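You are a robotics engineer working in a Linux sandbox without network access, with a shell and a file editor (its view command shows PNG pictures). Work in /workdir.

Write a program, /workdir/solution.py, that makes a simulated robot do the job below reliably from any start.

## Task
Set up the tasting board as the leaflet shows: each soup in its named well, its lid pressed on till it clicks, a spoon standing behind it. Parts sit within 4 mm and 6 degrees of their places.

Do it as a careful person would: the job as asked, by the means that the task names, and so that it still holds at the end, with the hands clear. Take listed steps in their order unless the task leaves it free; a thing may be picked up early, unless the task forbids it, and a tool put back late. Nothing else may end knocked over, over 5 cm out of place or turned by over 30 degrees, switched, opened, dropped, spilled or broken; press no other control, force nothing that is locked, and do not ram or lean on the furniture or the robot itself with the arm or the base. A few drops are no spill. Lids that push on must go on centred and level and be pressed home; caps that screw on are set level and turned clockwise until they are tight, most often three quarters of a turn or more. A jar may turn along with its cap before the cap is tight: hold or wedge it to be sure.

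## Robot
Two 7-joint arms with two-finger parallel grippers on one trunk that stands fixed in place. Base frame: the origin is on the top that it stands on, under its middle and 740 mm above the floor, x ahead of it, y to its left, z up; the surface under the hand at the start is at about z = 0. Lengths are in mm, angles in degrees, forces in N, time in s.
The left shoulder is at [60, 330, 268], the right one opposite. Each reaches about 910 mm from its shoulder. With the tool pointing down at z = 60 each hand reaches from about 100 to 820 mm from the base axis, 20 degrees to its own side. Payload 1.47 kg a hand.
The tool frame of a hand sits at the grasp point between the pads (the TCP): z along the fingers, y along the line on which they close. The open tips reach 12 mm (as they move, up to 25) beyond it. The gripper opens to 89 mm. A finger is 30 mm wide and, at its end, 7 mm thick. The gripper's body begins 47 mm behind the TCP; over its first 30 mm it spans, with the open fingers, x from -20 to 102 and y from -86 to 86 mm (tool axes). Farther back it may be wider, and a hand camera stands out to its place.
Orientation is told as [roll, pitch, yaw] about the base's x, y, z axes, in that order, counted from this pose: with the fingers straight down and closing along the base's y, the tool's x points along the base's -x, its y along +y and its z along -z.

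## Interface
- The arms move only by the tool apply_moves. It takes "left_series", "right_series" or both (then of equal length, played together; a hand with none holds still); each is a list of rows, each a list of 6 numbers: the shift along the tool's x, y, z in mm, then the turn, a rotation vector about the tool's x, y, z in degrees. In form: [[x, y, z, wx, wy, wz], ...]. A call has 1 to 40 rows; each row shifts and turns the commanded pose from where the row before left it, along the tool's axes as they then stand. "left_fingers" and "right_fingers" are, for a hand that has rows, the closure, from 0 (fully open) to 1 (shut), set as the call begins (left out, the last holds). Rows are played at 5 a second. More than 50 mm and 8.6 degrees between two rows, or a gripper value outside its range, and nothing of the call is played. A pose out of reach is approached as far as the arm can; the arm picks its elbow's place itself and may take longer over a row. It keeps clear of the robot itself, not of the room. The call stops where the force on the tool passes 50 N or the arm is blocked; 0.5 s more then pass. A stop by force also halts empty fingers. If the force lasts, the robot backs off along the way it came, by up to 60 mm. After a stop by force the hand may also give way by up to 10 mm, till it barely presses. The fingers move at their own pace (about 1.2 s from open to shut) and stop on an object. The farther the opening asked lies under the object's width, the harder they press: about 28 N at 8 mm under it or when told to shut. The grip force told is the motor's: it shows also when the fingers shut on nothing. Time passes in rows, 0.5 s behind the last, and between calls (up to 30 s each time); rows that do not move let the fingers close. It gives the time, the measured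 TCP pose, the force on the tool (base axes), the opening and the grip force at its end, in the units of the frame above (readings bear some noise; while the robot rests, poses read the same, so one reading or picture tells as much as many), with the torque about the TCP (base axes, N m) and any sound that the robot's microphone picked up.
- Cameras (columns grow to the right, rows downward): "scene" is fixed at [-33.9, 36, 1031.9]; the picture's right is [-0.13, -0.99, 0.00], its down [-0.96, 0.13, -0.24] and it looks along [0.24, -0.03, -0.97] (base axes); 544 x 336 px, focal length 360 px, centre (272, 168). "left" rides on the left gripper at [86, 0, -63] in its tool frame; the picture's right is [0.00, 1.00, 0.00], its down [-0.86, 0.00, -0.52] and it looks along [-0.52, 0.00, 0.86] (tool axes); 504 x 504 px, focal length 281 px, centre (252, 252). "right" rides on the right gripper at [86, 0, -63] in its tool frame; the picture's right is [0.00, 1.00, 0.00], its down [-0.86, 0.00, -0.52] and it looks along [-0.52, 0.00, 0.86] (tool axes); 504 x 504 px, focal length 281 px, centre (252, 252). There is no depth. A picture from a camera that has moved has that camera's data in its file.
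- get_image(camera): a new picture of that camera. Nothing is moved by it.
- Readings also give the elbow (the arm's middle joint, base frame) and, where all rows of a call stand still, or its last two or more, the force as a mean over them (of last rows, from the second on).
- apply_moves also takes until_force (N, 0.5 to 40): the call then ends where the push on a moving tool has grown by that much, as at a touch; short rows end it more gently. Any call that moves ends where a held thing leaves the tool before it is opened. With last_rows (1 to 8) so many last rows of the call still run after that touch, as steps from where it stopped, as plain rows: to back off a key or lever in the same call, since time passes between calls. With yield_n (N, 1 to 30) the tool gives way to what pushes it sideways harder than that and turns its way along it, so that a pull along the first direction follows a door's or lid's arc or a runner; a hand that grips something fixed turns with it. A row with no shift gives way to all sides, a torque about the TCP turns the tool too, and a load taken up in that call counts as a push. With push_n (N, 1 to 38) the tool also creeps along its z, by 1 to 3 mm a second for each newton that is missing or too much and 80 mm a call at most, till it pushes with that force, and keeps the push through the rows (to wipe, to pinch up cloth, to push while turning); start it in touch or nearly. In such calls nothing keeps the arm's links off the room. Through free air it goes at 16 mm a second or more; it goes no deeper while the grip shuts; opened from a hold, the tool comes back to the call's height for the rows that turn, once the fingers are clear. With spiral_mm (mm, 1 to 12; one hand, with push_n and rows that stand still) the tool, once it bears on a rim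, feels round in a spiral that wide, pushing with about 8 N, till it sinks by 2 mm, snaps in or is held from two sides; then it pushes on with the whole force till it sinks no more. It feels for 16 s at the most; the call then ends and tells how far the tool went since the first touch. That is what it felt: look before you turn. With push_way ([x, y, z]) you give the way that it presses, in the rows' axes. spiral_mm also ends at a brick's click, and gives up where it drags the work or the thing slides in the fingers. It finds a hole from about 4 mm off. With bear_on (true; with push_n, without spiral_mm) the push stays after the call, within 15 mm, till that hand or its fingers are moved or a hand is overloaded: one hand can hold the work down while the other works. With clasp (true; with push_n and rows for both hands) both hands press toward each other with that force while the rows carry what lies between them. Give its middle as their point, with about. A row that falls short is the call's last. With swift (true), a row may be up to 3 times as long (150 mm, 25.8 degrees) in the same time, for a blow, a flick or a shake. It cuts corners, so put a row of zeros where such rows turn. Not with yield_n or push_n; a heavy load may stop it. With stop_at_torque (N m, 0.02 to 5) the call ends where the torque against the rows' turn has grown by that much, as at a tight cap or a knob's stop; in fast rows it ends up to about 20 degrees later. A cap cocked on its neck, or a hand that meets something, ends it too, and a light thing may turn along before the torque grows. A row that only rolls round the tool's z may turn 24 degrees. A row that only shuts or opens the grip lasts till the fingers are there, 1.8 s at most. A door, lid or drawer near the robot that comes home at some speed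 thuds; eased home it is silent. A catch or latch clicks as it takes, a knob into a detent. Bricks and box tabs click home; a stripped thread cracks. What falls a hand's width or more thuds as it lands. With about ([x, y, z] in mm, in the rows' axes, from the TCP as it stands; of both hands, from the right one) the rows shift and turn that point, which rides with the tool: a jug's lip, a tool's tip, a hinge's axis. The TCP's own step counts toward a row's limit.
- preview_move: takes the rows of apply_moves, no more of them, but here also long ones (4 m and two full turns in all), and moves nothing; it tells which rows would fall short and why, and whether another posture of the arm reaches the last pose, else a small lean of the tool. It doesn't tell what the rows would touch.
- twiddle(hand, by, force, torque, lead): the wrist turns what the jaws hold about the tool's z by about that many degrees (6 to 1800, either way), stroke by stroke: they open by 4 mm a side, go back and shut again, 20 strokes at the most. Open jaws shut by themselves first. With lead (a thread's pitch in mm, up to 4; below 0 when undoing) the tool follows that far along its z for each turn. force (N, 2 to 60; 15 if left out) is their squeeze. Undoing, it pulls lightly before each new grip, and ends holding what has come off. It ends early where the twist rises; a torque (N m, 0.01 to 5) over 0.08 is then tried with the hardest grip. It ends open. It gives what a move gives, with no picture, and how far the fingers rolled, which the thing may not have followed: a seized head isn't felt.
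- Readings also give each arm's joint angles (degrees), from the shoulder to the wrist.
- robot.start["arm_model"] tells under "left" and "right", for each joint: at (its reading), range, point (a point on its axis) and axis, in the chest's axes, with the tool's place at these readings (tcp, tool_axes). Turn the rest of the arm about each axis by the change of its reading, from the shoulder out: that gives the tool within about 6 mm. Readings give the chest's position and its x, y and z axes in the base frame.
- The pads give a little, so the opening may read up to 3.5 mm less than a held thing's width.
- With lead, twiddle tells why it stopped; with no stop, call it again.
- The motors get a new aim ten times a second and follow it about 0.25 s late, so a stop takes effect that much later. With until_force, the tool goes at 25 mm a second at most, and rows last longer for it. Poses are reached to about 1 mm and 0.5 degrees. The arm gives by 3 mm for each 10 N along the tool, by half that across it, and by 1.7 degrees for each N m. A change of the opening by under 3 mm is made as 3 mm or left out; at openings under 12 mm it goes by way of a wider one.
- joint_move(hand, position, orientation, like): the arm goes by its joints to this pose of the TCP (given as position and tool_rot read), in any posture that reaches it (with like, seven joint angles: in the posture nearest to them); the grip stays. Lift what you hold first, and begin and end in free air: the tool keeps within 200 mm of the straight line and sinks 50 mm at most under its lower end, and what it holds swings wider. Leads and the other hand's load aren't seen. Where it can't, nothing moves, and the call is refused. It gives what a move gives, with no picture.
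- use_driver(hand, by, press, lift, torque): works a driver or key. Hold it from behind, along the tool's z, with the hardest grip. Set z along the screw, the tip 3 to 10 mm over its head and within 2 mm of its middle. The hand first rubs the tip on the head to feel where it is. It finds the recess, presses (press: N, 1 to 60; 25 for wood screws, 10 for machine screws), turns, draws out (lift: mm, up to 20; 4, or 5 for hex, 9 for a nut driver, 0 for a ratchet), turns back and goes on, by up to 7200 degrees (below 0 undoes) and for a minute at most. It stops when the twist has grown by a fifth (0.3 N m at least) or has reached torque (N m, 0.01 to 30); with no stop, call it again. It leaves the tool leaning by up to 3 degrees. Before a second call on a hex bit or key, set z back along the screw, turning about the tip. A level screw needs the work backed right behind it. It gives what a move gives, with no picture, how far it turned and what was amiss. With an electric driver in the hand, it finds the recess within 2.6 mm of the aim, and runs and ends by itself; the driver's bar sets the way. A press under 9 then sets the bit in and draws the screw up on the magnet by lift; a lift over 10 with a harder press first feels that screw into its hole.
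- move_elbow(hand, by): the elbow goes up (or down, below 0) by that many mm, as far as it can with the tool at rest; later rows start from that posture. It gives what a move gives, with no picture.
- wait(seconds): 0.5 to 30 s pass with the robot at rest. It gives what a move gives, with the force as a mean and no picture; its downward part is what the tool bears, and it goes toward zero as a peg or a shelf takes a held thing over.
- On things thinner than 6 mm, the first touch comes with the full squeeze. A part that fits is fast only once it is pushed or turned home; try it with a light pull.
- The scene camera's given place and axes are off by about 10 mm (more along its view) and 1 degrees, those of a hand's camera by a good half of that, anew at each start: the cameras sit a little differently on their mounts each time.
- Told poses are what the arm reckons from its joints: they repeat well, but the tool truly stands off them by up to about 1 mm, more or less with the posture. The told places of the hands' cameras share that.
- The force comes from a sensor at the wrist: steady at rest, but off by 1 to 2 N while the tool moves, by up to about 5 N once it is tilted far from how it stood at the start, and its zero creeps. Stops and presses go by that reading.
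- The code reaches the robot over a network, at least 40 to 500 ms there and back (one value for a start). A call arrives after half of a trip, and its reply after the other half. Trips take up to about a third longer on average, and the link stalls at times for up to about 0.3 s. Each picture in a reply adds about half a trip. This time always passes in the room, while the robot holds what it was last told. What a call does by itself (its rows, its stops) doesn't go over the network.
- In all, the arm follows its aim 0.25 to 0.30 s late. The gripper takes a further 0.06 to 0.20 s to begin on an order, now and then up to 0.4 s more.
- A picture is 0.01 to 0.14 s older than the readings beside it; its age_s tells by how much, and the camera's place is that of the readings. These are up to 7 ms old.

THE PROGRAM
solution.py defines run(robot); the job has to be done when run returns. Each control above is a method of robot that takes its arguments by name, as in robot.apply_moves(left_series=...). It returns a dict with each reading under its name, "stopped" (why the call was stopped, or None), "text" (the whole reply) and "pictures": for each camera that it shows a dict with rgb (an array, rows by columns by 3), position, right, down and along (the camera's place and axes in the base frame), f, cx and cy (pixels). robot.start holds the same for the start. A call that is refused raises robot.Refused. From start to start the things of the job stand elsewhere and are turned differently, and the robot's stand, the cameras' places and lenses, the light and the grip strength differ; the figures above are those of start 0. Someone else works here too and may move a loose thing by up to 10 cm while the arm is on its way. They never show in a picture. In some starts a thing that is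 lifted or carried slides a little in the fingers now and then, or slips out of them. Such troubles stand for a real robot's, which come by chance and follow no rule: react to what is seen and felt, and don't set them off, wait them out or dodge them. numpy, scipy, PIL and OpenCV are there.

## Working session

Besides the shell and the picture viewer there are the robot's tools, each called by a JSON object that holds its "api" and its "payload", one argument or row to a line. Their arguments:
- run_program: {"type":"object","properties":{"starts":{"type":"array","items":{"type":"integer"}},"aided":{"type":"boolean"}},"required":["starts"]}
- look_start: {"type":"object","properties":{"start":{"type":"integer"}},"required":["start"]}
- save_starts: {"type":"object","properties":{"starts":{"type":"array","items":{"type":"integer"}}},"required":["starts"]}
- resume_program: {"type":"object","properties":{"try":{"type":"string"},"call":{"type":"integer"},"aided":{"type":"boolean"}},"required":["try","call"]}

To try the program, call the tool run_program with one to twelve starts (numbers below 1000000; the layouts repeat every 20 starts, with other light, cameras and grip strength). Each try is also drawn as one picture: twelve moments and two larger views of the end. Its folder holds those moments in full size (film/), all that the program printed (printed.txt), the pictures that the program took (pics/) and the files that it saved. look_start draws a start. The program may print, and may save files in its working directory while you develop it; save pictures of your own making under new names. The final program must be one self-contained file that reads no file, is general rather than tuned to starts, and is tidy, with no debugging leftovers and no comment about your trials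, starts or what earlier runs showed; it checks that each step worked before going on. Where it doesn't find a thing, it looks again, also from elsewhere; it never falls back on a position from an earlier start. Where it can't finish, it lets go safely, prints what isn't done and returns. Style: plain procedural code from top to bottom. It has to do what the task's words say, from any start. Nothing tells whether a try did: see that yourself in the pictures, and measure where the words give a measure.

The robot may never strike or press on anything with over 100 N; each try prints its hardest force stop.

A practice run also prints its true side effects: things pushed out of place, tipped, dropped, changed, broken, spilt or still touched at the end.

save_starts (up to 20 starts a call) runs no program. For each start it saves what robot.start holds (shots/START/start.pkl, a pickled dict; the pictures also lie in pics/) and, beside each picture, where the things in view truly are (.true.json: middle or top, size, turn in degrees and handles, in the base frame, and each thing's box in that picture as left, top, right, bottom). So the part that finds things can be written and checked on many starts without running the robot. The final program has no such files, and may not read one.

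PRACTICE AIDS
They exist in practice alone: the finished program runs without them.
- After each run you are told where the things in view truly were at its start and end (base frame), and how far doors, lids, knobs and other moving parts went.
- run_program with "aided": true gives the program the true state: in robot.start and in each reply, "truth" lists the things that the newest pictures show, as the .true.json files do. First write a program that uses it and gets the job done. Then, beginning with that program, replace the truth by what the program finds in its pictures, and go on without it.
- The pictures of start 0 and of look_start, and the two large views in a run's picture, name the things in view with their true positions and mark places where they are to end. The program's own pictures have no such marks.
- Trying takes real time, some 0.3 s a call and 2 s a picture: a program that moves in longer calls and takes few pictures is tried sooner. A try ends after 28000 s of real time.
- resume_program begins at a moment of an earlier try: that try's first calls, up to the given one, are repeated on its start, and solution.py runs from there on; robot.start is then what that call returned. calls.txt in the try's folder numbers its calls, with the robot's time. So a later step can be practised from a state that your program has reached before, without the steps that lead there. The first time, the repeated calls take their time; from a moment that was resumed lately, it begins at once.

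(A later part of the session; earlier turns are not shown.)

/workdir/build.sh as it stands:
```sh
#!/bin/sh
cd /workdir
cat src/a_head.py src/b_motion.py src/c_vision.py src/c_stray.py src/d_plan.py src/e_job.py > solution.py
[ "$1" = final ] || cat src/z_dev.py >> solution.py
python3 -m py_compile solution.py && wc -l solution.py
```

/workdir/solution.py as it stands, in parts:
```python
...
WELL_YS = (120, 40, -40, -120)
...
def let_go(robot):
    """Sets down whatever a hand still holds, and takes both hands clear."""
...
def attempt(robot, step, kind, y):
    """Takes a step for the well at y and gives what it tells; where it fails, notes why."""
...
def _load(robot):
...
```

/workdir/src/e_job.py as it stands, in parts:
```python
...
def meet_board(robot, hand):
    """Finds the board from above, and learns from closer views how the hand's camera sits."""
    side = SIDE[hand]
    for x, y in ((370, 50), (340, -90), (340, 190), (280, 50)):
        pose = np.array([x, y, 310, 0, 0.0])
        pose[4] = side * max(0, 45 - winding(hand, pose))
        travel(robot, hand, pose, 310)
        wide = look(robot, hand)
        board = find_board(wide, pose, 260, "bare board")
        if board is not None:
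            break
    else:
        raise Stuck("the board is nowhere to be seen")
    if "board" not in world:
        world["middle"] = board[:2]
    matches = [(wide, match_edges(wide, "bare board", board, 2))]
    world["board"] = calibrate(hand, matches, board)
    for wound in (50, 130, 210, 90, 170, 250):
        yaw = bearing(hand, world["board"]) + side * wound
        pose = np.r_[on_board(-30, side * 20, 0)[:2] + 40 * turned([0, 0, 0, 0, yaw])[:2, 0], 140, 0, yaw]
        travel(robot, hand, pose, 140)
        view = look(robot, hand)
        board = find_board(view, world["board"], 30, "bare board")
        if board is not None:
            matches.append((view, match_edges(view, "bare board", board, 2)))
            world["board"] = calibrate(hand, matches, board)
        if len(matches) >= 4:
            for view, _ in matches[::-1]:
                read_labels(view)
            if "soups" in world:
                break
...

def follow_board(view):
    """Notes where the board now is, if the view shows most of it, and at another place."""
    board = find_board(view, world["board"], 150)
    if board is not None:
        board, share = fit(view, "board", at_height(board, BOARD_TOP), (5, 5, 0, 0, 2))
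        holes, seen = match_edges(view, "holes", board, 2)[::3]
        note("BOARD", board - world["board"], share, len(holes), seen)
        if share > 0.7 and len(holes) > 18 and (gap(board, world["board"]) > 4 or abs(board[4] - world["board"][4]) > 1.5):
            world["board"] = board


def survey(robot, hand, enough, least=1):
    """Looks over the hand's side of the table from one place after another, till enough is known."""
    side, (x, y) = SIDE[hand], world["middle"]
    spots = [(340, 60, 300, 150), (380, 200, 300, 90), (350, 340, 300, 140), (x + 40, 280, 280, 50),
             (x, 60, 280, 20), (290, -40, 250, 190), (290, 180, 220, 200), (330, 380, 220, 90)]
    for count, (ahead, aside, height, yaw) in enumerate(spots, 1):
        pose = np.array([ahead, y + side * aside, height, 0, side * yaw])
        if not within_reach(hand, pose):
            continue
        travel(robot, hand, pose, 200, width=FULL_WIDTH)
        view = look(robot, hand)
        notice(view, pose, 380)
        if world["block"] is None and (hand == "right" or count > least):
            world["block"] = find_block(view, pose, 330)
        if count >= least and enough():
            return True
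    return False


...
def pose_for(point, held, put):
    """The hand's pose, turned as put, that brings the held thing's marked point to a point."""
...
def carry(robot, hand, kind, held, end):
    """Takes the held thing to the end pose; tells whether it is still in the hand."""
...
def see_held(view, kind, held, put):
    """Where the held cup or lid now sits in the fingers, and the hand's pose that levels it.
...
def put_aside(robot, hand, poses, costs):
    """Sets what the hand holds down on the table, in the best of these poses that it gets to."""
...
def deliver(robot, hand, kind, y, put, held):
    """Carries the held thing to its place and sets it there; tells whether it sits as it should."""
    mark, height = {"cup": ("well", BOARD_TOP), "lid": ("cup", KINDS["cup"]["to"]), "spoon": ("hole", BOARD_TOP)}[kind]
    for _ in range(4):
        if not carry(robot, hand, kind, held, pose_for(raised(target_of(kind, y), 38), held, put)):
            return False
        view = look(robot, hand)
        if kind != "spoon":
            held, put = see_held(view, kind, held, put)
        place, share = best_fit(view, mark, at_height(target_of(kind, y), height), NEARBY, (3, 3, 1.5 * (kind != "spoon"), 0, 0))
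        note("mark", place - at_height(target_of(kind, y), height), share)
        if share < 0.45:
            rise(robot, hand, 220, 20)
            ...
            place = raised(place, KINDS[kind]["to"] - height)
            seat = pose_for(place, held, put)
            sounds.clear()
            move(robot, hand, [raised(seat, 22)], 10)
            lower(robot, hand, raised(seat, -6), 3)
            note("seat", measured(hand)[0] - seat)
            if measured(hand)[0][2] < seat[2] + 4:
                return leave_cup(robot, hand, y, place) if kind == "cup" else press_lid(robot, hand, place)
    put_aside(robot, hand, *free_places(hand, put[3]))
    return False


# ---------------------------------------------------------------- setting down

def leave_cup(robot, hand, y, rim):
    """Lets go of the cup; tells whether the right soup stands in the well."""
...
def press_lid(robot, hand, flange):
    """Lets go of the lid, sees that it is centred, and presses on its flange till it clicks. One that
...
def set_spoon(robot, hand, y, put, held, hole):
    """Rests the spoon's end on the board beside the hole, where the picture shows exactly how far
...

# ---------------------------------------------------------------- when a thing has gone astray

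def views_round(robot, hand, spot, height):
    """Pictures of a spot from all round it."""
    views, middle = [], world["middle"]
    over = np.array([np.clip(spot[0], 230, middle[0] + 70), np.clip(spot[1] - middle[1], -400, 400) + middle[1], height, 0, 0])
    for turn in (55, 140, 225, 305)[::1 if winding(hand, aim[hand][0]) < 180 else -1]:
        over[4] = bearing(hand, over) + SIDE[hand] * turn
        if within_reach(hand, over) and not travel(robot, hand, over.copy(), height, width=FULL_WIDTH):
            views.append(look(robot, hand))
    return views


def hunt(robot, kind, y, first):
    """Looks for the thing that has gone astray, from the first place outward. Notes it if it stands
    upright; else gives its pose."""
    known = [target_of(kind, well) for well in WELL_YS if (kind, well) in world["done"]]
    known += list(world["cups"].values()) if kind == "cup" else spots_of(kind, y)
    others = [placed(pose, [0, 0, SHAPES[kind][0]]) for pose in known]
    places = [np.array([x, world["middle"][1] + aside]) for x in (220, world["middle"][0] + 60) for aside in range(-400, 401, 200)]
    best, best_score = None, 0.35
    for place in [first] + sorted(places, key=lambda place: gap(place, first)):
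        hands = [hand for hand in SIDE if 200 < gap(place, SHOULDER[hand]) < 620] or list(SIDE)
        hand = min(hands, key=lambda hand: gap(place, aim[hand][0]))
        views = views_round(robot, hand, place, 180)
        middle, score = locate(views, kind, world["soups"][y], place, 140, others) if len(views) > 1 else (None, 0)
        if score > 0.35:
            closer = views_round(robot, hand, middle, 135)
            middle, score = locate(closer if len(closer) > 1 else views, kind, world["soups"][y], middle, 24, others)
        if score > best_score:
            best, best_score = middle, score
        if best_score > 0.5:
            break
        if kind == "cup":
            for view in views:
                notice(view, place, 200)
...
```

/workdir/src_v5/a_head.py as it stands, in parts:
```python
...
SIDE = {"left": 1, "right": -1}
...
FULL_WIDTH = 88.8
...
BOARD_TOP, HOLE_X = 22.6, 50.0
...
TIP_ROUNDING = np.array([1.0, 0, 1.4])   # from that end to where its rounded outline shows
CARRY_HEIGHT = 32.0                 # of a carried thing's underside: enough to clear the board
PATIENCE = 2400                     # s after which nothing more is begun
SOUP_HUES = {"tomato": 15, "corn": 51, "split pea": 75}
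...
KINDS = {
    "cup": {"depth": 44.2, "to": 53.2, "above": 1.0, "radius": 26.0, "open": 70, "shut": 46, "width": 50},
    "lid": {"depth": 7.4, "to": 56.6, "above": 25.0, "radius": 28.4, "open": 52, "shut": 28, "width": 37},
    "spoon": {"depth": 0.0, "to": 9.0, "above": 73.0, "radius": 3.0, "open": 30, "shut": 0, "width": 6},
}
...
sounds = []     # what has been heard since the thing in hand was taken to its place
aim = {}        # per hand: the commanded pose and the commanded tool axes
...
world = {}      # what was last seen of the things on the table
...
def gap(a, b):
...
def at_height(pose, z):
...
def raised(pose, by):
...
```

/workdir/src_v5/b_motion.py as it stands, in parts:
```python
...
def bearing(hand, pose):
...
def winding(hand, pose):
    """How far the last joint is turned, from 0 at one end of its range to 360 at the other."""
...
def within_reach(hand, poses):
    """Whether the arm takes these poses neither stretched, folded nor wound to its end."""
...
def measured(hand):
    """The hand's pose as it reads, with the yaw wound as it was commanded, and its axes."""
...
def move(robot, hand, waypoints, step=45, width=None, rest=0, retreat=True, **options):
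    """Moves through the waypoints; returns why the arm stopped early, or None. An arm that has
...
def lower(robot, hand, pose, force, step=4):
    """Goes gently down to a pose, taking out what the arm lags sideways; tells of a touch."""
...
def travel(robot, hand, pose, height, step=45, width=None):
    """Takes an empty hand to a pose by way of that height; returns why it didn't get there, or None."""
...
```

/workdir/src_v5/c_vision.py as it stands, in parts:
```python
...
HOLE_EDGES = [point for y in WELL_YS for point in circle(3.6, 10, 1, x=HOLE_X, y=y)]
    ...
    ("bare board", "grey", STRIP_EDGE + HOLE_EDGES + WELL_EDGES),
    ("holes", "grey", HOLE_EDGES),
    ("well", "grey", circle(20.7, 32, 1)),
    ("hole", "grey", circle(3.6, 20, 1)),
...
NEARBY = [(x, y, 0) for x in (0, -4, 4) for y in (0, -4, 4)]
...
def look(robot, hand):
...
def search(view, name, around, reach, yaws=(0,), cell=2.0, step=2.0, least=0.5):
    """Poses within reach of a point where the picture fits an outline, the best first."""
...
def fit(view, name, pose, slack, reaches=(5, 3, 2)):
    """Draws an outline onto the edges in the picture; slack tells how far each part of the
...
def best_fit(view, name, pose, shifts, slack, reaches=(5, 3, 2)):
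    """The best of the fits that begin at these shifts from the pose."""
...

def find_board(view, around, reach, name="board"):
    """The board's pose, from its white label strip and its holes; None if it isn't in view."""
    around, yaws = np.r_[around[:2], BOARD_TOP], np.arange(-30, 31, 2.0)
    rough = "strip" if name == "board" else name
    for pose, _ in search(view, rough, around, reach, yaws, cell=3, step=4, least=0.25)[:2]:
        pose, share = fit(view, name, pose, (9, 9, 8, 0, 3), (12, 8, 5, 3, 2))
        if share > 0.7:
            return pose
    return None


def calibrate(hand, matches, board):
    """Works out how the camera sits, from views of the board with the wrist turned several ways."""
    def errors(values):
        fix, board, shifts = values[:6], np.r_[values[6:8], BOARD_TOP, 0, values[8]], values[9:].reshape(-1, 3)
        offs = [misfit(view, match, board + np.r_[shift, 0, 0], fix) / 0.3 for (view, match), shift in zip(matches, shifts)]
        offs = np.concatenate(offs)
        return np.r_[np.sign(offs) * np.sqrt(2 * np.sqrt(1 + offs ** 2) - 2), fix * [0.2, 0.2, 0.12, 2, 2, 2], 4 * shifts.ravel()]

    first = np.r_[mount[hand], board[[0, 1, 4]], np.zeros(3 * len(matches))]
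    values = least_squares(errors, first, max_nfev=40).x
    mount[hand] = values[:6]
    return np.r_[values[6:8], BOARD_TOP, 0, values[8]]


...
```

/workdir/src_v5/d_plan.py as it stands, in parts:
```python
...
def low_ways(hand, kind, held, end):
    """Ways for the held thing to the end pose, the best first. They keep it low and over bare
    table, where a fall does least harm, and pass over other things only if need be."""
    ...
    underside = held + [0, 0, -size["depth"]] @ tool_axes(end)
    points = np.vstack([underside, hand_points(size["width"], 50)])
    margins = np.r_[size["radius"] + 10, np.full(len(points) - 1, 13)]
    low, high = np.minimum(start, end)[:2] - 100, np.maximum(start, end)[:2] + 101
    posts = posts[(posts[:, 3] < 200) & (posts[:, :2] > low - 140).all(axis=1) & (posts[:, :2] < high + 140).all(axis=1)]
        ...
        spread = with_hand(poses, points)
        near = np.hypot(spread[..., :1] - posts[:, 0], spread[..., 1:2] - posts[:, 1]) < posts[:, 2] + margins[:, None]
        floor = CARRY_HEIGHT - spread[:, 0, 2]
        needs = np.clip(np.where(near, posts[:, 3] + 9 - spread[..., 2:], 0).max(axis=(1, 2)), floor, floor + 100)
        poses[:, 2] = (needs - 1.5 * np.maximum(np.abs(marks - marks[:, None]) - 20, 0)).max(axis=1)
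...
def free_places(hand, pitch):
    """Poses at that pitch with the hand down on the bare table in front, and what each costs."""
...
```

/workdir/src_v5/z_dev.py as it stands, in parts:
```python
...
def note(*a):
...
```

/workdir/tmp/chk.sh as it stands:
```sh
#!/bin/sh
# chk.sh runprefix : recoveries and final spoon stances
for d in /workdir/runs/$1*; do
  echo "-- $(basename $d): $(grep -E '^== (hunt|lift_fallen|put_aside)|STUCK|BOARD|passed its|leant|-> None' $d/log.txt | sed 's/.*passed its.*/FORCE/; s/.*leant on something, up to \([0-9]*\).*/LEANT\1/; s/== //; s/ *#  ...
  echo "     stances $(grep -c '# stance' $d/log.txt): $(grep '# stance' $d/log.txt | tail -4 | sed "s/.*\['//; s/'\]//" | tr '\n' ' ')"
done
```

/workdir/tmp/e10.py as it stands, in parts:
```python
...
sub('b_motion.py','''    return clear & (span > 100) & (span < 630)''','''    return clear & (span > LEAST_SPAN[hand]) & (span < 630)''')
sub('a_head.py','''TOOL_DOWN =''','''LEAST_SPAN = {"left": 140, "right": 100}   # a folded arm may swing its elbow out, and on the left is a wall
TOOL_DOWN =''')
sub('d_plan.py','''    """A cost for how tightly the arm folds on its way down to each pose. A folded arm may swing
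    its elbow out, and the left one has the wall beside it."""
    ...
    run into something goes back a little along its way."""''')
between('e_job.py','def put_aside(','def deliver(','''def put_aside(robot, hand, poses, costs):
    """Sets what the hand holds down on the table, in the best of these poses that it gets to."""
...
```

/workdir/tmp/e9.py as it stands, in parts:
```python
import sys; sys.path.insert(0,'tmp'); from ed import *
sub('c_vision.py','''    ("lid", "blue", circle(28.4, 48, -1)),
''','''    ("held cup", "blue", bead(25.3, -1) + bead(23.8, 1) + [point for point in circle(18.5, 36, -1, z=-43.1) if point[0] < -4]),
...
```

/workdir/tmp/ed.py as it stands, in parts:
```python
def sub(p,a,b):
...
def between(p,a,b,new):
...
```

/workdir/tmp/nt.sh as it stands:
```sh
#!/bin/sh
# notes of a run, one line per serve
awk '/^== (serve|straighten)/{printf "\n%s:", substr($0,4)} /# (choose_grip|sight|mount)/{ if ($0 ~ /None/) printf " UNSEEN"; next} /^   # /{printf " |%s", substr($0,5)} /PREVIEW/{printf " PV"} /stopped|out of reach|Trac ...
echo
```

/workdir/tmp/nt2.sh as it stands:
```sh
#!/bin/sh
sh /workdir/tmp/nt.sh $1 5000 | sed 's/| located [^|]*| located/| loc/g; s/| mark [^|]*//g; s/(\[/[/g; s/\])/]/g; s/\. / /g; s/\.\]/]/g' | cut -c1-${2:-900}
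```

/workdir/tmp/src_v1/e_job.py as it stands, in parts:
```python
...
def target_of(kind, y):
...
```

```bash
cd /workdir; python3 - <<'E'
import sys; sys.path.insert(0,'tmp'); from ed import *
sub('d_plan.py','''    margins = np.r_[size["radius"] + 10, np.full(len(points) - 1, 13)]
''','''    margins, headroom = np.vstack([[size["radius"] + 10, SLIDE_ROOM]] + [[13, 9]] * (len(points) - 1)).T[..., None]
''')
sub('d_plan.py','< posts[:, 2] + margins[:, None]','< posts[:, 2] + margins')
sub('d_plan.py','posts[:, 3] + 9 - spread[..., 2:]','posts[:, 3] + headroom - spread[..., 2:]')
sub('a_head.py','''CARRY_HEIGHT = 32.0                 # of a carried thing's underside: enough to clear the board
''','''CARRY_HEIGHT = 32.0                 # of a carried thing's underside over the bare table
SLIDE_ROOM = 24.0                   # and over other things, as it may slide down in the fingers
''')
between('e_job.py','def follow_board(view):','def survey(','''def views_round(robot, hand, spot, height):
    """Pictures of a spot from all round it, one after another."""
    middle = world["middle"]
    over = np.array([np.clip(spot[0], 230, middle[0] + 70), np.clip(spot[1] - middle[1], -400, 400) + middle[1], height, 0, 0])
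    for turn in (55, 140, 225, 305)[::1 if winding(hand, aim[hand][0]) < 180 else -1]:
        over[4] = bearing(hand, over) + SIDE[hand] * turn
        if within_reach(hand, over) and not travel(robot, hand, over.copy(), height, width=FULL_WIDTH):
            yield look(robot, hand)


def follow_board(robot, hand):
    """Looks whether the board has been shifted, and notes where it now is."""
    for view in views_round(robot, hand, world["board"], 220):
        board = find_board(view, world["board"], 150, "strip")
        if board is not None:
            board, share = fit(view, "board", at_height(board, BOARD_TOP), (5, 5, 0, 0, 2))
            note("BOARD", board - world["board"], share)
            if share > 0.6:
                if gap(board, world["board"]) > 4 or abs(board[4] - world["board"][4]) > 1.5:
                    world["board"] = board
                return


''')
E
grep -n "def between" -A8 tmp/ed.py; sed -n '/^def follow_board/,/^def spots_of/p' src/e_job.py | head -30
```

```text
3:def between(p,a,b,new):
4-    p='/workdir/src/'+p; s=open(p).read(); i=s.index(a); j=s.index(b,i) if b else len(s); open(p,'w').write(s[:i]+new+s[j:])
def follow_board(robot, hand):
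    """Looks whether the board has been shifted, and notes where it now is."""
    for view in views_round(robot, hand, world["board"], 220):
        board = find_board(view, world["board"], 150, "strip")
        if board is not None:
            board, share = fit(view, "board", at_height(board, BOARD_TOP), (5, 5, 0, 0, 2))
            note("BOARD", board - world["board"], share)
            if share > 0.6:
                if gap(board, world["board"]) > 4 or abs(board[4] - world["board"][4]) > 1.5:
                    world["board"] = board
                return


def survey(robot, hand, enough, least=1):
    """Looks over the hand's side of the table from one place after another, till enough is known."""
    side, (x, y) = SIDE[hand], world["middle"]
    spots = [(340, 60, 300, 150), (380, 200, 300, 90), (350, 340, 300, 140), (x + 40, 280, 280, 50),
             (x, 60, 280, 20), (290, -40, 250, 190), (290, 180, 220, 200), (330, 380, 220, 90)]
    for count, (ahead, aside, height, yaw) in enumerate(spots, 1):
        pose = np.array([ahead, y + side * aside, height, 0, side * yaw])
        if not within_reach(hand, pose):
            continue
        travel(robot, hand, pose, 200, width=FULL_WIDTH)
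        view = look(robot, hand)
        notice(view, pose, 380)
        if world["block"] is None and (hand == "right" or count > least):
            world["block"] = find_block(view, pose, 330)
        if count >= least and enough():
            return True
    return False
```

```bash
cd /workdir; python3 - <<'E'
import sys; sys.path.insert(0,'tmp'); from ed import *
s=open('src/e_job.py').read()
i=s.index('def views_round',s.index('when a thing has gone astray')); j=s.index('def hunt(')
open('src/e_job.py','w').write(s[:i]+s[j:])
sub('e_job.py','''    upright; else gives its pose."""
''','''    upright; else gives its pose."""
    follow_board(robot, min(SIDE, key=lambda hand: gap(first, aim[hand][0])))
''')
sub('e_job.py','views = views_round(robot, hand, place, 180)','views = list(views_round(robot, hand, place, 180))')
sub('e_job.py','closer = views_round(robot, hand, middle, 135)','closer = list(views_round(robot, hand, middle, 135))')
between('e_job.py','    for _ in range(4):\n        if not carry(','    put_aside(robot, hand, *free_places(hand, put[3]))\n    return False\n\n\n# ---------------------------------------------------------------- setting down','''    for over in (38, 38, 55, 70):
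        if not carry(robot, hand, kind, held, pose_for(raised(target_of(kind, y), over), held, put)):
            return False
        view = look(robot, hand)
        if kind != "spoon":
            held, put = see_held(view, kind, held, put)
        place, share = best_fit(view, mark, at_height(target_of(kind, y), height), NEARBY, (3, 3, 1.5 * (kind != "spoon"), 0, 0))
        note("mark", place - at_height(target_of(kind, y), height), share)
        if share < 0.45:
            continue
        if kind == "spoon":
            return set_spoon(robot, hand, y, put, held, place)
        place = raised(place, KINDS[kind]["to"] - height)
        seat = pose_for(place, held, put)
        sounds.clear()
        move(robot, hand, [raised(seat, 22)], 10)
        lower(robot, hand, raised(seat, -6), 3)
        note("seat", measured(hand)[0] - seat)
        if measured(hand)[0][2] < seat[2] + 4:
            return leave_cup(robot, hand, y, place) if kind == "cup" else press_lid(robot, hand, place)
''')
sub('c_vision.py','''    ("holes", "grey", HOLE_EDGES),
''','')
between('c_vision.py','def find_board(','def calibrate(','''def find_board(view, name, around, reach):
    """The board's pose, from that outline of it; None if it isn't in view."""
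    for pose, _ in search(view, name, np.r_[around[:2], BOARD_TOP], reach, np.arange(-30, 31, 2.0), 3, 4, least=0.25)[:2]:
        pose, share = fit(view, name, pose, (9, 9, 8, 0, 3), (12, 8, 5, 3, 2))
        if share > 0.7:
            return pose
    return None


''')
sub('e_job.py','find_board(wide, pose, 260, "bare board")','find_board(wide, "bare board", pose, 260)')
sub('e_job.py','find_board(view, world["board"], 30, "bare board")','find_board(view, "bare board", world["board"], 30)')
sub('e_job.py','find_board(view, world["board"], 150, "strip")','find_board(view, "strip", world["board"], 150)')
E
cat tmp/res.py; cat tmp/x3.py
```

```text
# res.py run "marker" "kw" : registers a resume point (keyed by robot time); prints the call number
import sys,re,json,os
run,mark=sys.argv[1:3];n=0;pk=None
L=open(run+'/log.txt').read().split('\n')
i=[k for k,l in enumerate(L) if l.startswith(mark)][0]
for l in L[:i]:
    m=re.match(r'(\d+) ([lr]) (\w+)',l)
    if m: n=int(m[1])
for l in L[i:]:
    m=re.match(r'(\d+) ([lr]) PIC',l)
    if m: pk=f'/workdir/{run}/{m[2]}{int(m[1]):03d}.pkl';break
C=open(run+'/calls.txt').read().strip().split('\n')
last=max(int(m[1]) for m in (re.match(r'(\d+) ([lr]) (\w+)',l) for l in L) if m)
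n+=len(C)-last
t=float(C[n-1].split()[1])
cfg=dict(pkl=pk,t=t,**eval('dict(%s)'%(sys.argv[3] if len(sys.argv)>3 else '')))
F='/workdir/tmp/resume.json';all_=[c for c in (json.load(open(F)) if os.path.exists(F) else []) if c['pkl']!=pk]
json.dump(all_+[cfg],open(F,'w'));print(run.split('/')[-1],n,cfg)


# ---- experiment: let go once per thing on the way, then let the program recover
_carry = carry
def carry(robot, hand, kind, held, end):
    if DEV.get('drop'):
        DEV['drop'] = False
        way = low_ways(hand, kind, held, end)[0]
        near = np.flatnonzero(over_board(way, 25))[0]
        cut = DEV['rng'].integers(max(near - 2, 2), len(way) - 1)
        move(robot, hand, way[:1], 12); move(robot, hand, way[1:cut])
        move(robot, hand, way[cut:cut + 4], width=KINDS[kind]['width'] + 6)
        set_fingers(robot, hand, KINDS[kind]['shut'])
        note('LET GO')
        return holds(hand, kind)
    return _carry(robot, hand, kind, held, end)
def _exp(robot):
    _load(robot); cfg = DEV['cfg']
    DEV['rng'] = np.random.default_rng(cfg['seed'])
    kind = cfg['kind']
    for y in WELL_YS[:cfg.get('n', 4)]:
        DEV['drop'] = True
        try:
            serve(robot, kind, y); world['done'].append((kind, y))
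        except Stuck as why: note('STUCK', why); print('STUCK', why)
    if kind == 'spoon':
        for y in WELL_YS:
            if ('spoon', y) in world['done']: note('STRAIGHT', y, attempt(robot, straighten, 'spoon', y))
_run = _exp
```

```bash
cd /workdir; cat > tmp/x6.py <<'E'


def _exp(robot):
    _load(robot)
    hunt(robot, 'cup', -120, aim['left'][0])
    for kind, _, y in product(KINDS, range(2), WELL_YS):
        if (kind, y) not in world["done"] and attempt(robot, serve, kind, y):
            world["done"].append((kind, y))
    for _ in range(5):
        if not any([attempt(robot, straighten, "spoon", y) for y in WELL_YS if ("spoon", y) in world["done"]]):
            break
    follow_board(robot, 'right'); follow_board(robot, 'left')
    let_go(robot)
_run = _exp
E
python3 tmp/res.py runs/040_start35 "== hunt cup -120" "kind='cup'"; ./build.sh && cat tmp/x6.py >> solution.py
```

```text
040_start35 153 {'pkl': '/workdir/runs/040_start35/l155.pkl', 't': 254.5, 'kind': 'cup'}
1519 solution.py
```

{"api": "resume_program", "payload": {
  "try": "040_start35",
  "call": 153,
  "aided": true
}}

```text
start 35: the program ran to its end; ended at 719 s after 297 calls; force stops 0; side effects: none; picture: runs/041_start35/film.png
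truly, at the start (base frame, mm): tomato soup sample middle [207.0, 201.0, 23.0], turned 150.0 degrees; split pea soup sample middle [391.0, 155.0, 23.0], turned 166.0 degrees; corn soup sample middle [382.0, 270.0, 23.0], turned -105.0 degrees; black bean soup sample middle [176.0, -48.0, 23.0], turned 65.0 degrees; tasting spoon middle [459.0, -330.0, 52.0], turned -93.0 degrees; tasting spoon middle [457.0, -374.0, 52.0], turned -93.0 degrees; tasting spoon middle [455.0, -418.0, 52.0], turned -93.0 degrees; tasting spoon middle [453.0, -462.0, 52.0], turned -93.0 degrees; dome lid middle [184.0, -271.0, 9.0], turned 69.0 degrees; dome lid middle [270.0, -270.0, 9.0], turned 94.0 degrees; dome lid middle [353.0, -302.0, 9.0], turned 92.0 degrees; dome lid middle [315.0, -429.0, 9.0], turned 111.0 degrees; leaflet middle [619.0, -55.0, 133.0], turned -94.0 degrees; tasting board middle [369.0, -58.0, 12.0], turned -90.0 degrees; spoon block middle [456.0, -396.0, 11.0], turned -93.0 degrees; napkin carton middle [683.0, 242.0, 58.0], turned -92.0 degrees
truly, at the end (base frame, mm): tomato soup sample middle [384.0, 50.0, 32.0], turned 165.0 degrees; split pea soup sample middle [406.0, -27.0, 32.0], turned -177.0 degrees; corn soup sample middle [427.0, -104.0, 32.0], turned -85.0 degrees; black bean soup sample middle [448.0, -181.0, 32.0], turned 93.0 degrees; tasting spoon middle [432.0, 63.0, 55.0], turned -75.0 degrees; tasting spoon middle [454.0, -14.0, 55.0], turned -73.0 degrees; tasting spoon middle [475.0, -92.0, 55.0], turned -75.0 degrees; tasting spoon middle [496.0, -169.0, 55.0], turned -75.0 degrees; dome lid middle [448.0, -181.0, 57.0], turned 129.0 degrees; dome lid middle [427.0, -104.0, 57.0], turned 153.0 degrees; dome lid middle [406.0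, -27.0, 57.0], turned 109.0 degrees; dome lid middle [384.0, 50.0, 57.0], turned 114.0 degrees; spoon block middle [456.0, -396.0, 11.0], turned -93.0 degrees; spoon carton middle [677.0, -478.0, 58.0], turned -89.0 degrees; spoon carton middle [677.0, -418.0, 58.0], turned -92.0 degrees; napkin carton middle [677.0, 302.0, 58.0], turned -88.0 degrees
elbow 349 done 12 {}
```

```bash
cd /workdir; grep "BOARD" runs/041_start35/log.txt; sh tmp/chk.sh 041
```

```text
   # BOARD [47.8 -8.   0.   0.  15.4] 0.97
   # BOARD [0.  1.9 0.  0.  0.1] 0.88
   # BOARD [ 0.2  0.2  0.   0.  -0. ] 0.86
-- 041_start35: hunt cup -120;3 BOARD;
     stances 12: T0 Y15[-35.0, 9.0] T0 Y17[-13.0, 12.0] T0 Y15[8.0, 14.0] T0 Y15[29.0, 17.0] 
```

```bash
cd /workdir; ./build.sh; rm -rf src_v6; cp -r src src_v6; df -h . | tail -1
```

```text
1519 solution.py
/dev/vda        252G   11G   71G  14% /
```

{"api": "run_program", "payload": {
  "starts": [35,38,39,40,41,42,43,44],
  "aided": true
}}

```text
start 35: the program ran to its end; ended at 528 s after 340 calls; force stops 0; side effects: none; picture: runs/042_start35/film.png
truly, at the start (base frame, mm): tomato soup sample middle [207.0, 201.0, 23.0], turned 150.0 degrees; split pea soup sample middle [391.0, 155.0, 23.0], turned 166.0 degrees; corn soup sample middle [382.0, 270.0, 23.0], turned -105.0 degrees; black bean soup sample middle [176.0, -48.0, 23.0], turned 65.0 degrees; tasting spoon middle [459.0, -330.0, 52.0], turned -93.0 degrees; tasting spoon middle [457.0, -374.0, 52.0], turned -93.0 degrees; tasting spoon middle [455.0, -418.0, 52.0], turned -93.0 degrees; tasting spoon middle [453.0, -462.0, 52.0], turned -93.0 degrees; dome lid middle [184.0, -271.0, 9.0], turned 69.0 degrees; dome lid middle [270.0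, -270.0, 9.0], turned 94.0 degrees; dome lid middle [353.0, -302.0, 9.0], turned 92.0 degrees; dome lid middle [315.0, -429.0, 9.0], turned 111.0 degrees; leaflet middle [619.0, -55.0, 133.0], turned -94.0 degrees; tasting board middle [369.0, -58.0, 12.0], turned -90.0 degrees; spoon block middle [456.0, -396.0, 11.0], turned -93.0 degrees; napkin carton middle [683.0, 242.0, 58.0], turned -92.0 degrees
truly, at the end (base frame, mm): tomato soup sample middle [368.0, 63.0, 32.0], turned 151.0 degrees; split pea soup sample middle [369.0, -17.0, 32.0], turned 166.0 degrees; corn soup sample middle [368.0, -97.0, 32.0], turned -104.0 degrees; black bean soup sample middle [369.0, -178.0, 32.0], turned 65.0 degrees; tasting spoon middle [419.0, -96.0, 55.0], turned -90.0 degrees; tasting spoon middle [419.0, -177.0, 55.0], turned -90.0 degrees; dome lid middle [369.0, -178.0, 57.0], turned 116.0 degrees; dome lid middle [368.0, -97.0, 57.0], turned 177.0 degrees; dome lid middle [369.0, -17.0, 57.0], turned 76.0 degrees; spoon block middle [456.0, -396.0, 11.0], turned -93.0 degrees; spoon carton middle [677.0, -478.0, 58.0], turned -89.0 degrees; napkin carton middle [677.0, 302.0, 58.0], turned -88.0 degrees; spoon carton middle [677.0, -418.0, 58.0], turned -92.0 degrees; spoon carton middle [683.0, -538.0, 58.0], turned -91.0 degrees; napkin carton middle [683.0, 242.0, 58.0], turned -92.0 degrees; spoon carton middle [683.0, -358.0, 58.0], turned -88.0 degrees
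elbow 402 done 12 {}

start 38: the program ran to its end; ended at 522 s after 334 calls; force stops 0; side effects: none; picture: runs/042_start38/film.png
truly, at the start (base frame, mm): tomato soup sample middle [277.0, 63.0, 23.0], turned -151.0 degrees; split pea soup sample middle [281.0, 186.0, 23.0], turned 1.0 degrees; corn soup sample middle [532.0, 373.0, 23.0], turned -59.0 degrees; black bean soup sample middle [273.0, 348.0, 23.0], turned -136.0 degrees; tasting spoon middle [554.0, -245.0, 52.0], turned -72.0 degrees; tasting spoon middle [568.0, -287.0, 52.0], turned -72.0 degrees; tasting spoon middle [582.0, -329.0, 52.0], turned -72.0 degrees; tasting spoon middle [595.0, -371.0, 52.0], turned -72.0 degrees; dome lid middle [181.0, -186.0, 9.0], turned 119.0 degrees; dome lid middle [312.0, -358.0, 9.0], turned 55.0 degrees; dome lid middle [295.0, -227.0, 9.0], turned 83.0 degrees; dome lid middle [406.0, -342.0, 9.0], turned -15.0 degrees; tasting board middle [419.0, -8.0, 12.0], turned -90.0 degrees; spoon block middle [575.0, -308.0, 11.0], turned -72.0 degrees; leaflet middle [676.0, 32.0, 133.0], turned -92.0 degrees; spoon carton middle [727.0, -368.0, 58.0], turned -91.0 degrees
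truly, at the end (base frame, mm): tomato soup sample middle [419.0, 113.0, 32.0], turned -151.0 degrees; split pea soup sample middle [419.0, 33.0, 32.0], turned 1.0 degrees; corn soup sample middle [418.0, -47.0, 32.0], turned -58.0 degrees; black bean soup sample middle [419.0, -127.0, 32.0], turned -150.0 degrees; tasting spoon middle [469.0, 113.0, 55.0], turned -90.0 degrees; tasting spoon middle [468.0, 32.0, 55.0], turned -90.0 degrees; tasting spoon middle [469.0, -48.0, 55.0], turned -90.0 degrees; tasting spoon middle [468.0, -127.0, 55.0], turned -91.0 degrees; dome lid middle [419.0, -127.0, 57.0], turned 119.0 degrees; dome lid middle [418.0, -47.0, 57.0], turned 55.0 degrees; dome lid middle [419.0, 113.0, 57.0], turned 83.0 degrees; dome lid middle [419.0, 33.0, 57.0], turned -2.0 degrees; spoon block middle [575.0, -308.0, 11.0], turned -72.0 degrees
elbow 359 done 12 {}

start 39: the program ran to its end; ended at 683 s after 414 calls; force stops 0; side effects: none; picture: runs/042_start39/film.png
truly, at the start (base frame, mm): tomato soup sample middle [297.0, 265.0, 23.0], turned -120.0 degrees; split pea soup sample middle [369.0, 487.0, 23.0], turned -134.0 degrees; corn soup sample middle [256.0, 440.0, 23.0], turned 120.0 degrees; black bean soup sample middle [185.0, 150.0, 23.0], turned 159.0 degrees; tasting spoon middle [557.0, -208.0, 52.0], turned -118.0 degrees; tasting spoon middle [536.0, -246.0, 52.0], turned -118.0 degrees; tasting spoon middle [515.0, -285.0, 52.0], turned -118.0 degrees; tasting spoon middle [495.0, -324.0, 52.0], turned -118.0 degrees; dome lid middle [249.0, -92.0, 9.0], turned 124.0 degrees; dome lid middle [249.0, -214.0, 9.0], turned 70.0 degrees; dome lid middle [403.0, -208.0, 9.0], turned 100.0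 degrees; dome lid middle [251.0, -323.0, 9.0], turned 98.0 degrees; spoon block middle [526.0, -266.0, 11.0], turned -118.0 degrees; leaflet middle [595.0, 67.0, 133.0], turned -89.0 degrees; tasting board middle [369.0, 42.0, 12.0], turned -90.0 degrees; spoon carton middle [683.0, -258.0, 58.0], turned -88.0 degrees
truly, at the end (base frame, mm): tomato soup sample middle [368.0, 163.0, 32.0], turned -76.0 degrees; split pea soup sample middle [369.0, 83.0, 32.0], turned -146.0 degrees; corn soup sample middle [369.0, 3.0, 32.0], turned 91.0 degrees; black bean soup sample middle [369.0, -77.0, 32.0], turned 159.0 degrees; dome lid middle [369.0, 83.0, 57.0], turned 50.0 degrees; dome lid middle [369.0, 3.0, 57.0], turned 85.0 degrees; dome lid middle [369.0, -77.0, 57.0], turned 154.0 degrees; spoon block middle [526.0, -266.0, 11.0], turned -118.0 degrees; napkin carton middle [677.0, 462.0, 58.0], turned -92.0 degrees; spoon carton middle [677.0, -378.0, 58.0], turned -89.0 degrees; spoon carton middle [677.0, -318.0, 58.0], turned -91.0 degrees; spoon carton middle [683.0, -438.0, 58.0], turned -91.0 degrees; napkin carton middle [683.0, 522.0, 58.0], turned -88.0 degrees; spoon carton middle [683.0, -258.0, 58.0], turned -88.0 degrees; spoon carton middle [677.0, -498.0, 58.0], turned -89.0 degrees; napkin carton middle [677.0, 582.0, 58.0], turned -92.0 degrees
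elbow 466 done 12 {}

start 40: the program ran to its end; ended at 601 s after 419 calls; force stops 0; side effects: none; picture: runs/042_start40/film.png
truly, at the start (base frame, mm): tomato soup sample middle [446.0, 288.0, 23.0], turned 51.0 degrees; split pea soup sample middle [230.0, 331.0, 23.0], turned 7.0 degrees; corn soup sample middle [131.0, 73.0, 23.0], turned -131.0 degrees; black bean soup sample middle [147.0, 239.0, 23.0], turned 91.0 degrees; tasting spoon middle [403.0, -268.0, 52.0], turned -96.0 degrees; tasting spoon middle [398.0, -312.0, 52.0], turned -96.0 degrees; tasting spoon middle [394.0, -356.0, 52.0], turned -96.0 degrees; tasting spoon middle [389.0, -399.0, 52.0], turned -96.0 degrees; dome lid middle [164.0, -241.0, 9.0], turned 83.0 degrees; dome lid middle [213.0, -355.0, 9.0], turned 88.0 degrees; dome lid middle [263.0, -228.0, 9.0], turned 61.0 degrees; dome lid middle [299.0, -376.0, 9.0], turned 91.0 degrees; leaflet middle [553.0, 10.0, 133.0], turned -96.0 degrees; spoon carton middle [633.0, -308.0, 58.0], turned -88.0 degrees; spoon carton middle [627.0, -368.0, 58.0], turned -91.0 degrees; spoon block middle [396.0, -334.0, 11.0], turned -96.0 degrees
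truly, at the end (base frame, mm): tomato soup sample middle [319.0, 113.0, 32.0], turned 52.0 degrees; split pea soup sample middle [318.0, 33.0, 32.0], turned 7.0 degrees; corn soup sample middle [318.0, -47.0, 32.0], turned 169.0 degrees; black bean soup sample middle [318.0, -127.0, 32.0], turned 63.0 degrees; tasting spoon middle [368.0, -127.0, 55.0], turned -90.0 degrees; dome lid middle [318.0, -127.0, 57.0], turned 113.0 degrees; dome lid middle [319.0, -47.0, 58.0], turned 134.0 degrees; dome lid middle [319.0, 113.0, 57.0], turned 65.0 degrees; dome lid middle [318.0, 33.0, 57.0], turned 150.0 degrees; spoon block middle [396.0, -334.0, 11.0], turned -96.0 degrees; spoon carton middle [627.0, -428.0, 58.0], turned -89.0 degrees; napkin carton middle [627.0, 412.0, 58.0], turned -92.0 degrees; napkin carton middle [627.0, 352.0, 58.0], turned -88.0 degrees; spoon carton middle [627.0, -368.0, 58.0], turned -91.0 degrees; spoon carton middle [633.0, -488.0, 58.0], turned -91.0 degrees; napkin carton middle [633.0, 472.0, 58.0], turned -88.0 degrees
elbow 376 done 12 {}

start 41: the program ran to its end; ended at 533 s after 355 calls; force stops 0; side effects: none; picture: runs/042_start41/film.png
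truly, at the start (base frame, mm): tomato soup sample middle [275.0, 66.0, 23.0], turned -79.0 degrees; split pea soup sample middle [253.0, 165.0, 23.0], turned 76.0 degrees; corn soup sample middle [534.0, 266.0, 23.0], turned -172.0 degrees; black bean soup sample middle [389.0, 441.0, 23.0], turned 91.0 degrees; tasting spoon middle [483.0, -247.0, 52.0], turned -89.0 degrees; tasting spoon middle [484.0, -291.0, 52.0], turned -89.0 degrees; tasting spoon middle [485.0, -335.0, 52.0], turned -89.0 degrees; tasting spoon middle [485.0, -379.0, 52.0], turned -89.0 degrees; dome lid middle [191.0, -149.0, 9.0], turned 54.0 degrees; dome lid middle [242.0, -271.0, 9.0], turned 144.0 degrees; dome lid middle [359.0, -233.0, 9.0], turned -65.0 degrees; dome lid middle [387.0, -367.0, 9.0], turned 106.0 degrees; tasting board middle [419.0, -8.0, 12.0], turned -90.0 degrees; spoon block middle [484.0, -313.0, 11.0], turned -89.0 degrees; leaflet middle [637.0, -26.0, 133.0], turned -91.0 degrees
truly, at the end (base frame, mm): tomato soup sample middle [418.0, 113.0, 32.0], turned -34.0 degrees; split pea soup sample middle [419.0, 33.0, 32.0], turned 76.0 degrees; corn soup sample middle [419.0, -47.0, 32.0], turned -172.0 degrees; black bean soup sample middle [419.0, -127.0, 32.0], turned 92.0 degrees; tasting spoon middle [468.0, 112.0, 55.0], turned -90.0 degrees; tasting spoon middle [468.0, 32.0, 55.0], turned -90.0 degrees; tasting spoon middle [467.0, -50.0, 55.0], turned -90.0 degrees; tasting spoon middle [468.0, -128.0, 55.0], turned -90.0 degrees; dome lid middle [419.0, 33.0, 57.0], turned 85.0 degrees; dome lid middle [419.0, -127.0, 57.0], turned 173.0 degrees; dome lid middle [418.0, 113.0, 57.0], turned -66.0 degrees; dome lid middle [419.0, -47.0,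 57.0], turned 151.0 degrees; spoon block middle [484.0, -313.0, 11.0], turned -89.0 degrees
elbow 367 done 12 {}

start 42: the program ran to its end; ended at 789 s after 450 calls; force stops 0; side effects: none; picture: runs/042_start42/film.png
truly, at the start (base frame, mm): tomato soup sample middle [380.0, 260.0, 23.0], turned 103.0 degrees; split pea soup sample middle [150.0, 219.0, 23.0], turned -95.0 degrees; corn soup sample middle [191.0, 363.0, 23.0], turned -23.0 degrees; black bean soup sample middle [257.0, 243.0, 23.0], turned -71.0 degrees; tasting spoon middle [452.0, -209.0, 52.0], turned -67.0 degrees; tasting spoon middle [469.0, -249.0, 52.0], turned -67.0 degrees; tasting spoon middle [486.0, -290.0, 52.0], turned -67.0 degrees; tasting spoon middle [503.0, -331.0, 52.0], turned -67.0 degrees; dome lid middle [262.0, -264.0, 9.0], turned 62.0 degrees; dome lid middle [356.0, -210.0, 9.0], turned 70.0 degrees; dome lid middle [370.0, -341.0, 9.0], turned 62.0 degrees; spoon block middle [478.0, -270.0, 11.0], turned -67.0 degrees; leaflet middle [618.0, 53.0, 133.0], turned -92.0 degrees; tasting board middle [369.0, 42.0, 12.0], turned -90.0 degrees; spoon carton middle [683.0, -258.0, 58.0], turned -88.0 degrees; spoon carton middle [677.0, -318.0, 58.0], turned -91.0 degrees
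truly, at the end (base frame, mm): tomato soup sample middle [368.0, 163.0, 32.0], turned 146.0 degrees; split pea soup sample middle [368.0, 83.0, 32.0], turned -96.0 degrees; corn soup sample middle [368.0, 3.0, 32.0], turned -83.0 degrees; black bean soup sample middle [369.0, -77.0, 32.0], turned -71.0 degrees; tasting spoon middle [418.0, 162.0, 55.0], turned -89.0 degrees; tasting spoon middle [419.0, 85.0, 55.0], turned -91.0 degrees; tasting spoon middle [418.0, 5.0, 55.0], turned -89.0 degrees; tasting spoon middle [419.0, -78.0, 55.0], turned -90.0 degrees; dome lid middle [368.0, 163.0, 57.0], turned -83.0 degrees; dome lid middle [368.0, 3.0, 57.0], turned 90.0 degrees; dome lid middle [369.0, -77.0, 57.0], turned 69.0 degrees; dome lid middle [368.0, 83.0, 57.0], turned 65.0 degrees; spoon block middle [478.0, -270.0, 11.0], turned -67.0 degrees; spoon carton middle [677.0, -378.0, 58.0], turned -89.0 degrees; napkin carton middle [677.0, 462.0, 58.0], turned -92.0 degrees; napkin carton middle [677.0, 402.0, 58.0], turned -88.0 degrees
elbow 359 done 12 {}

start 43: the program ran to its end; ended at 711 s after 413 calls; force stops 0; side effects: none; picture: runs/042_start43/film.png
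truly, at the start (base frame, mm): tomato soup sample middle [228.0, 227.0, 23.0], turned -166.0 degrees; split pea soup sample middle [287.0, 447.0, 23.0], turned 64.0 degrees; corn soup sample middle [116.0, 27.0, 23.0], turned -105.0 degrees; black bean soup sample middle [403.0, 298.0, 23.0], turned 107.0 degrees; tasting spoon middle [393.0, -218.0, 52.0], turned -84.0 degrees; tasting spoon middle [397.0, -262.0, 52.0], turned -84.0 degrees; tasting spoon middle [402.0, -305.0, 52.0], turned -84.0 degrees; tasting spoon middle [406.0, -349.0, 52.0], turned -84.0 degrees; dome lid middle [144.0, -143.0, 9.0], turned 76.0 degrees; dome lid middle [109.0, -225.0, 9.0], turned 81.0 degrees; dome lid middle [289.0, -231.0, 9.0], turned 83.0 degrees; dome lid middle [269.0, -349.0, 9.0], turned 65.0 degrees; spoon block middle [399.0, -283.0, 11.0], turned -84.0 degrees; leaflet middle [582.0, -6.0, 133.0], turned -89.0 degrees; spoon carton middle [633.0, -308.0, 58.0], turned -88.0 degrees; napkin carton middle [633.0, 292.0, 58.0], turned -92.0 degrees
truly, at the end (base frame, mm): tomato soup sample middle [318.0, 113.0, 32.0], turned -167.0 degrees; split pea soup sample middle [318.0, 33.0, 32.0], turned 65.0 degrees; corn soup sample middle [319.0, -47.0, 32.0], turned -166.0 degrees; black bean soup sample middle [319.0, -127.0, 32.0], turned 108.0 degrees; tasting spoon middle [368.0, 32.0, 55.0], turned -93.0 degrees; tasting spoon middle [369.0, -47.0, 55.0], turned -90.0 degrees; tasting spoon middle [368.0, -128.0, 55.0], turned -91.0 degrees; tasting spoon middle [368.0, 112.0, 55.0], turned -92.0 degrees; dome lid middle [318.0, 33.0, 57.0], turned 78.0 degrees; dome lid middle [319.0, -127.0, 57.0], turned 86.0 degrees; dome lid middle [318.0, 113.0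, 57.0], turned 82.0 degrees; dome lid middle [319.0, -47.0, 57.0], turned 152.0 degrees; spoon block middle [399.0, -283.0, 11.0], turned -84.0 degrees; napkin carton middle [627.0, 412.0, 58.0], turned -92.0 degrees; spoon carton middle [627.0, -428.0, 58.0], turned -89.0 degrees; spoon carton middle [627.0, -368.0, 58.0], turned -91.0 degrees
elbow 330 done 12 {}

start 44: the program ran to its end; ended at 795 s after 487 calls; force stops 0; side effects: none; picture: runs/042_start44/film.png
truly, at the start (base frame, mm): tomato soup sample middle [551.0, 342.0, 23.0], turned 120.0 degrees; split pea soup sample middle [381.0, 390.0, 23.0], turned -42.0 degrees; corn soup sample middle [242.0, 290.0, 23.0], turned 140.0 degrees; black bean soup sample middle [265.0, 153.0, 23.0], turned 93.0 degrees; tasting spoon middle [486.0, -220.0, 52.0], turned -85.0 degrees; tasting spoon middle [490.0, -264.0, 52.0], turned -85.0 degrees; tasting spoon middle [493.0, -308.0, 52.0], turned -85.0 degrees; tasting spoon middle [497.0, -351.0, 52.0], turned -85.0 degrees; dome lid middle [268.0, -110.0, 9.0], turned -156.0 degrees; dome lid middle [196.0, -195.0, 9.0], turned 86.0 degrees; dome lid middle [338.0, -212.0, 9.0], turned -107.0 degrees; dome lid middle [387.0, -332.0, 9.0], turned 73.0 degrees; tasting board middle [419.0, 42.0, 12.0], turned -90.0 degrees; spoon block middle [492.0, -286.0, 11.0], turned -85.0 degrees; leaflet middle [656.0, 22.0, 133.0], turned -97.0 degrees
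truly, at the end (base frame, mm): tomato soup sample middle [419.0, 163.0, 32.0], turned 166.0 degrees; split pea soup sample middle [418.0, 83.0, 32.0], turned -42.0 degrees; corn soup sample middle [418.0, 3.0, 32.0], turned 124.0 degrees; black bean soup sample middle [419.0, -77.0, 32.0], turned -42.0 degrees; dome lid middle [418.0, 83.0, 57.0], turned 174.0 degrees; dome lid middle [418.0, 3.0, 57.0], turned 85.0 degrees; dome lid middle [419.0, 163.0, 57.0], turned -93.0 degrees; dome lid middle [419.0, -77.0, 57.0], turned 150.0 degrees; spoon block middle [492.0, -286.0, 11.0], turned -85.0 degrees
elbow 414 done 12 {}
```

```bash
cd /workdir; sh tmp/chk.sh 042; grep -h BOARD runs/042*/log.txt; sh tmp/nt2.sh runs/042_start40 400 | grep "serve lid"
```

```text
-- 042_start35: 
     stances 10: T2 Y-2[-1.0, 2.0] T0 Y0[0.0, 0.0] T2 Y0[0.0, 2.0] T0 Y0[0.0, 1.0] 
-- 042_start38: 
     stances 9: T0 Y0[0.0, 0.0] T0 Y0[-1.0, -1.0] T0 Y0[0.0, -1.0] T0 Y-1[-1.0, 0.0] 
-- 042_start39: 
     stances 21: T0 Y1[-1.0, 1.0] T0 Y2[0.0, 0.0] T0 Y1[0.0, 0.0] T0 Y2[-1.0, 1.0] 
-- 042_start40: 
     stances 21: T0 Y-1[-1.0, 0.0] T0 Y1[-1.0, 0.0] T1 Y-1[-1.0, 1.0] T0 Y0[-1.0, 1.0] 
-- 042_start41: 
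     stances 12: T0 Y0[-1.0, 0.0] T0 Y0[-1.0, 0.0] T2 Y0[-2.0, -2.0] T0 Y0[-1.0, 0.0] 
-- 042_start42: unseen-lid;hunt spoon 40;BOARD;lift_fallen spoon 40;hunt spoon 40;BOARD;lift_fallen spoon 40;put_aside left;hunt spoon 40;BOARD;lift_fallen spoon 40;
     stances 10: T0 Y1[-1.0, -1.0] T3 Y-1[0.0, 2.0] T3 Y1[-1.0, 2.0] T0 Y0[0.0, -1.0] 
-- 042_start43: unseen-cup;hunt lid -40;BOARD;
     stances 14: T0 Y-2[-1.0, 0.0] T0 Y-3[-1.0, 0.0] T0 Y0[0.0, 1.0] T0 Y-1[-1.0, 0.0] 
-- 042_start44: hunt cup -120;BOARD;lift_fallen cup -120;put_aside right;hunt cup -120;BOARD;lift_fallen cup -120;hunt cup -120;BOARD;hunt lid -40;BOARD;
     stances 16: T0 Y0[0.0, -1.0] T0 Y0[-1.0, -1.0] T0 Y0[-1.0, -1.0] T0 Y-2[-1.0, 0.0] 
   # BOARD [-0.3  1.7  0.   0.  -0.5] 0.94
   # BOARD [0.2 0.6 0.  0.  0. ] 0.95
   # BOARD [0.3 0.4 0.  0.  0.1] 0.83
   # BOARD [1.6 1.7 0.  0.  0.2] 0.9
   # BOARD [ 0.  -0.3  0.   0.  -0. ] 1.0
   # BOARD [ 0.4 -2.1  0.   0.  -0.1] 1.0
   # BOARD [ 0.1 -0.4  0.   0.   0. ] 1.0
   # BOARD [ 0.7 -1.7  0.   0.  -0.1] 0.98
serve lid 120: | held lid [-0.6 -0.9 3.3] -0.22 0.78 | seat [-0 -0.1 -1.9 -0 0 ] | lid [-0.2 -0.5 -0.1] 0.62 | touch [-0.6 0.1 24.6 -0.1 0.1] SNAP (left)
serve lid 40: | held lid [-0.5 -0.2 2.4] -0.75 0.6 | seat [0.1 0.4 -1.4 -0.1 0.1] | lid [-0.2 -0.2 0.4] 0.94 | touch [-0.2 0 24.5 0.1 0.1] SNAP (left)
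serve lid -40: | held lid [0.4 -0.7 3.1] 0.17 0.89 | seat [-0.2 -0.6 -1.5 -0 0.1] | lid [0.2 -0.1 0.2] 0.81 SNAP | touch [0.2 0.8 24.6 -0.1 0.2]
serve lid -120: | held lid [-0 -0.7 3.4] 0.49 0.69 | seat [0.2 0.6 -1.6 -0 0.1] | lid [-0.4 -1 -0.3] 0.83 | touch [0.6 0.6 25.1 -0.2 -0.1] SNAP
```

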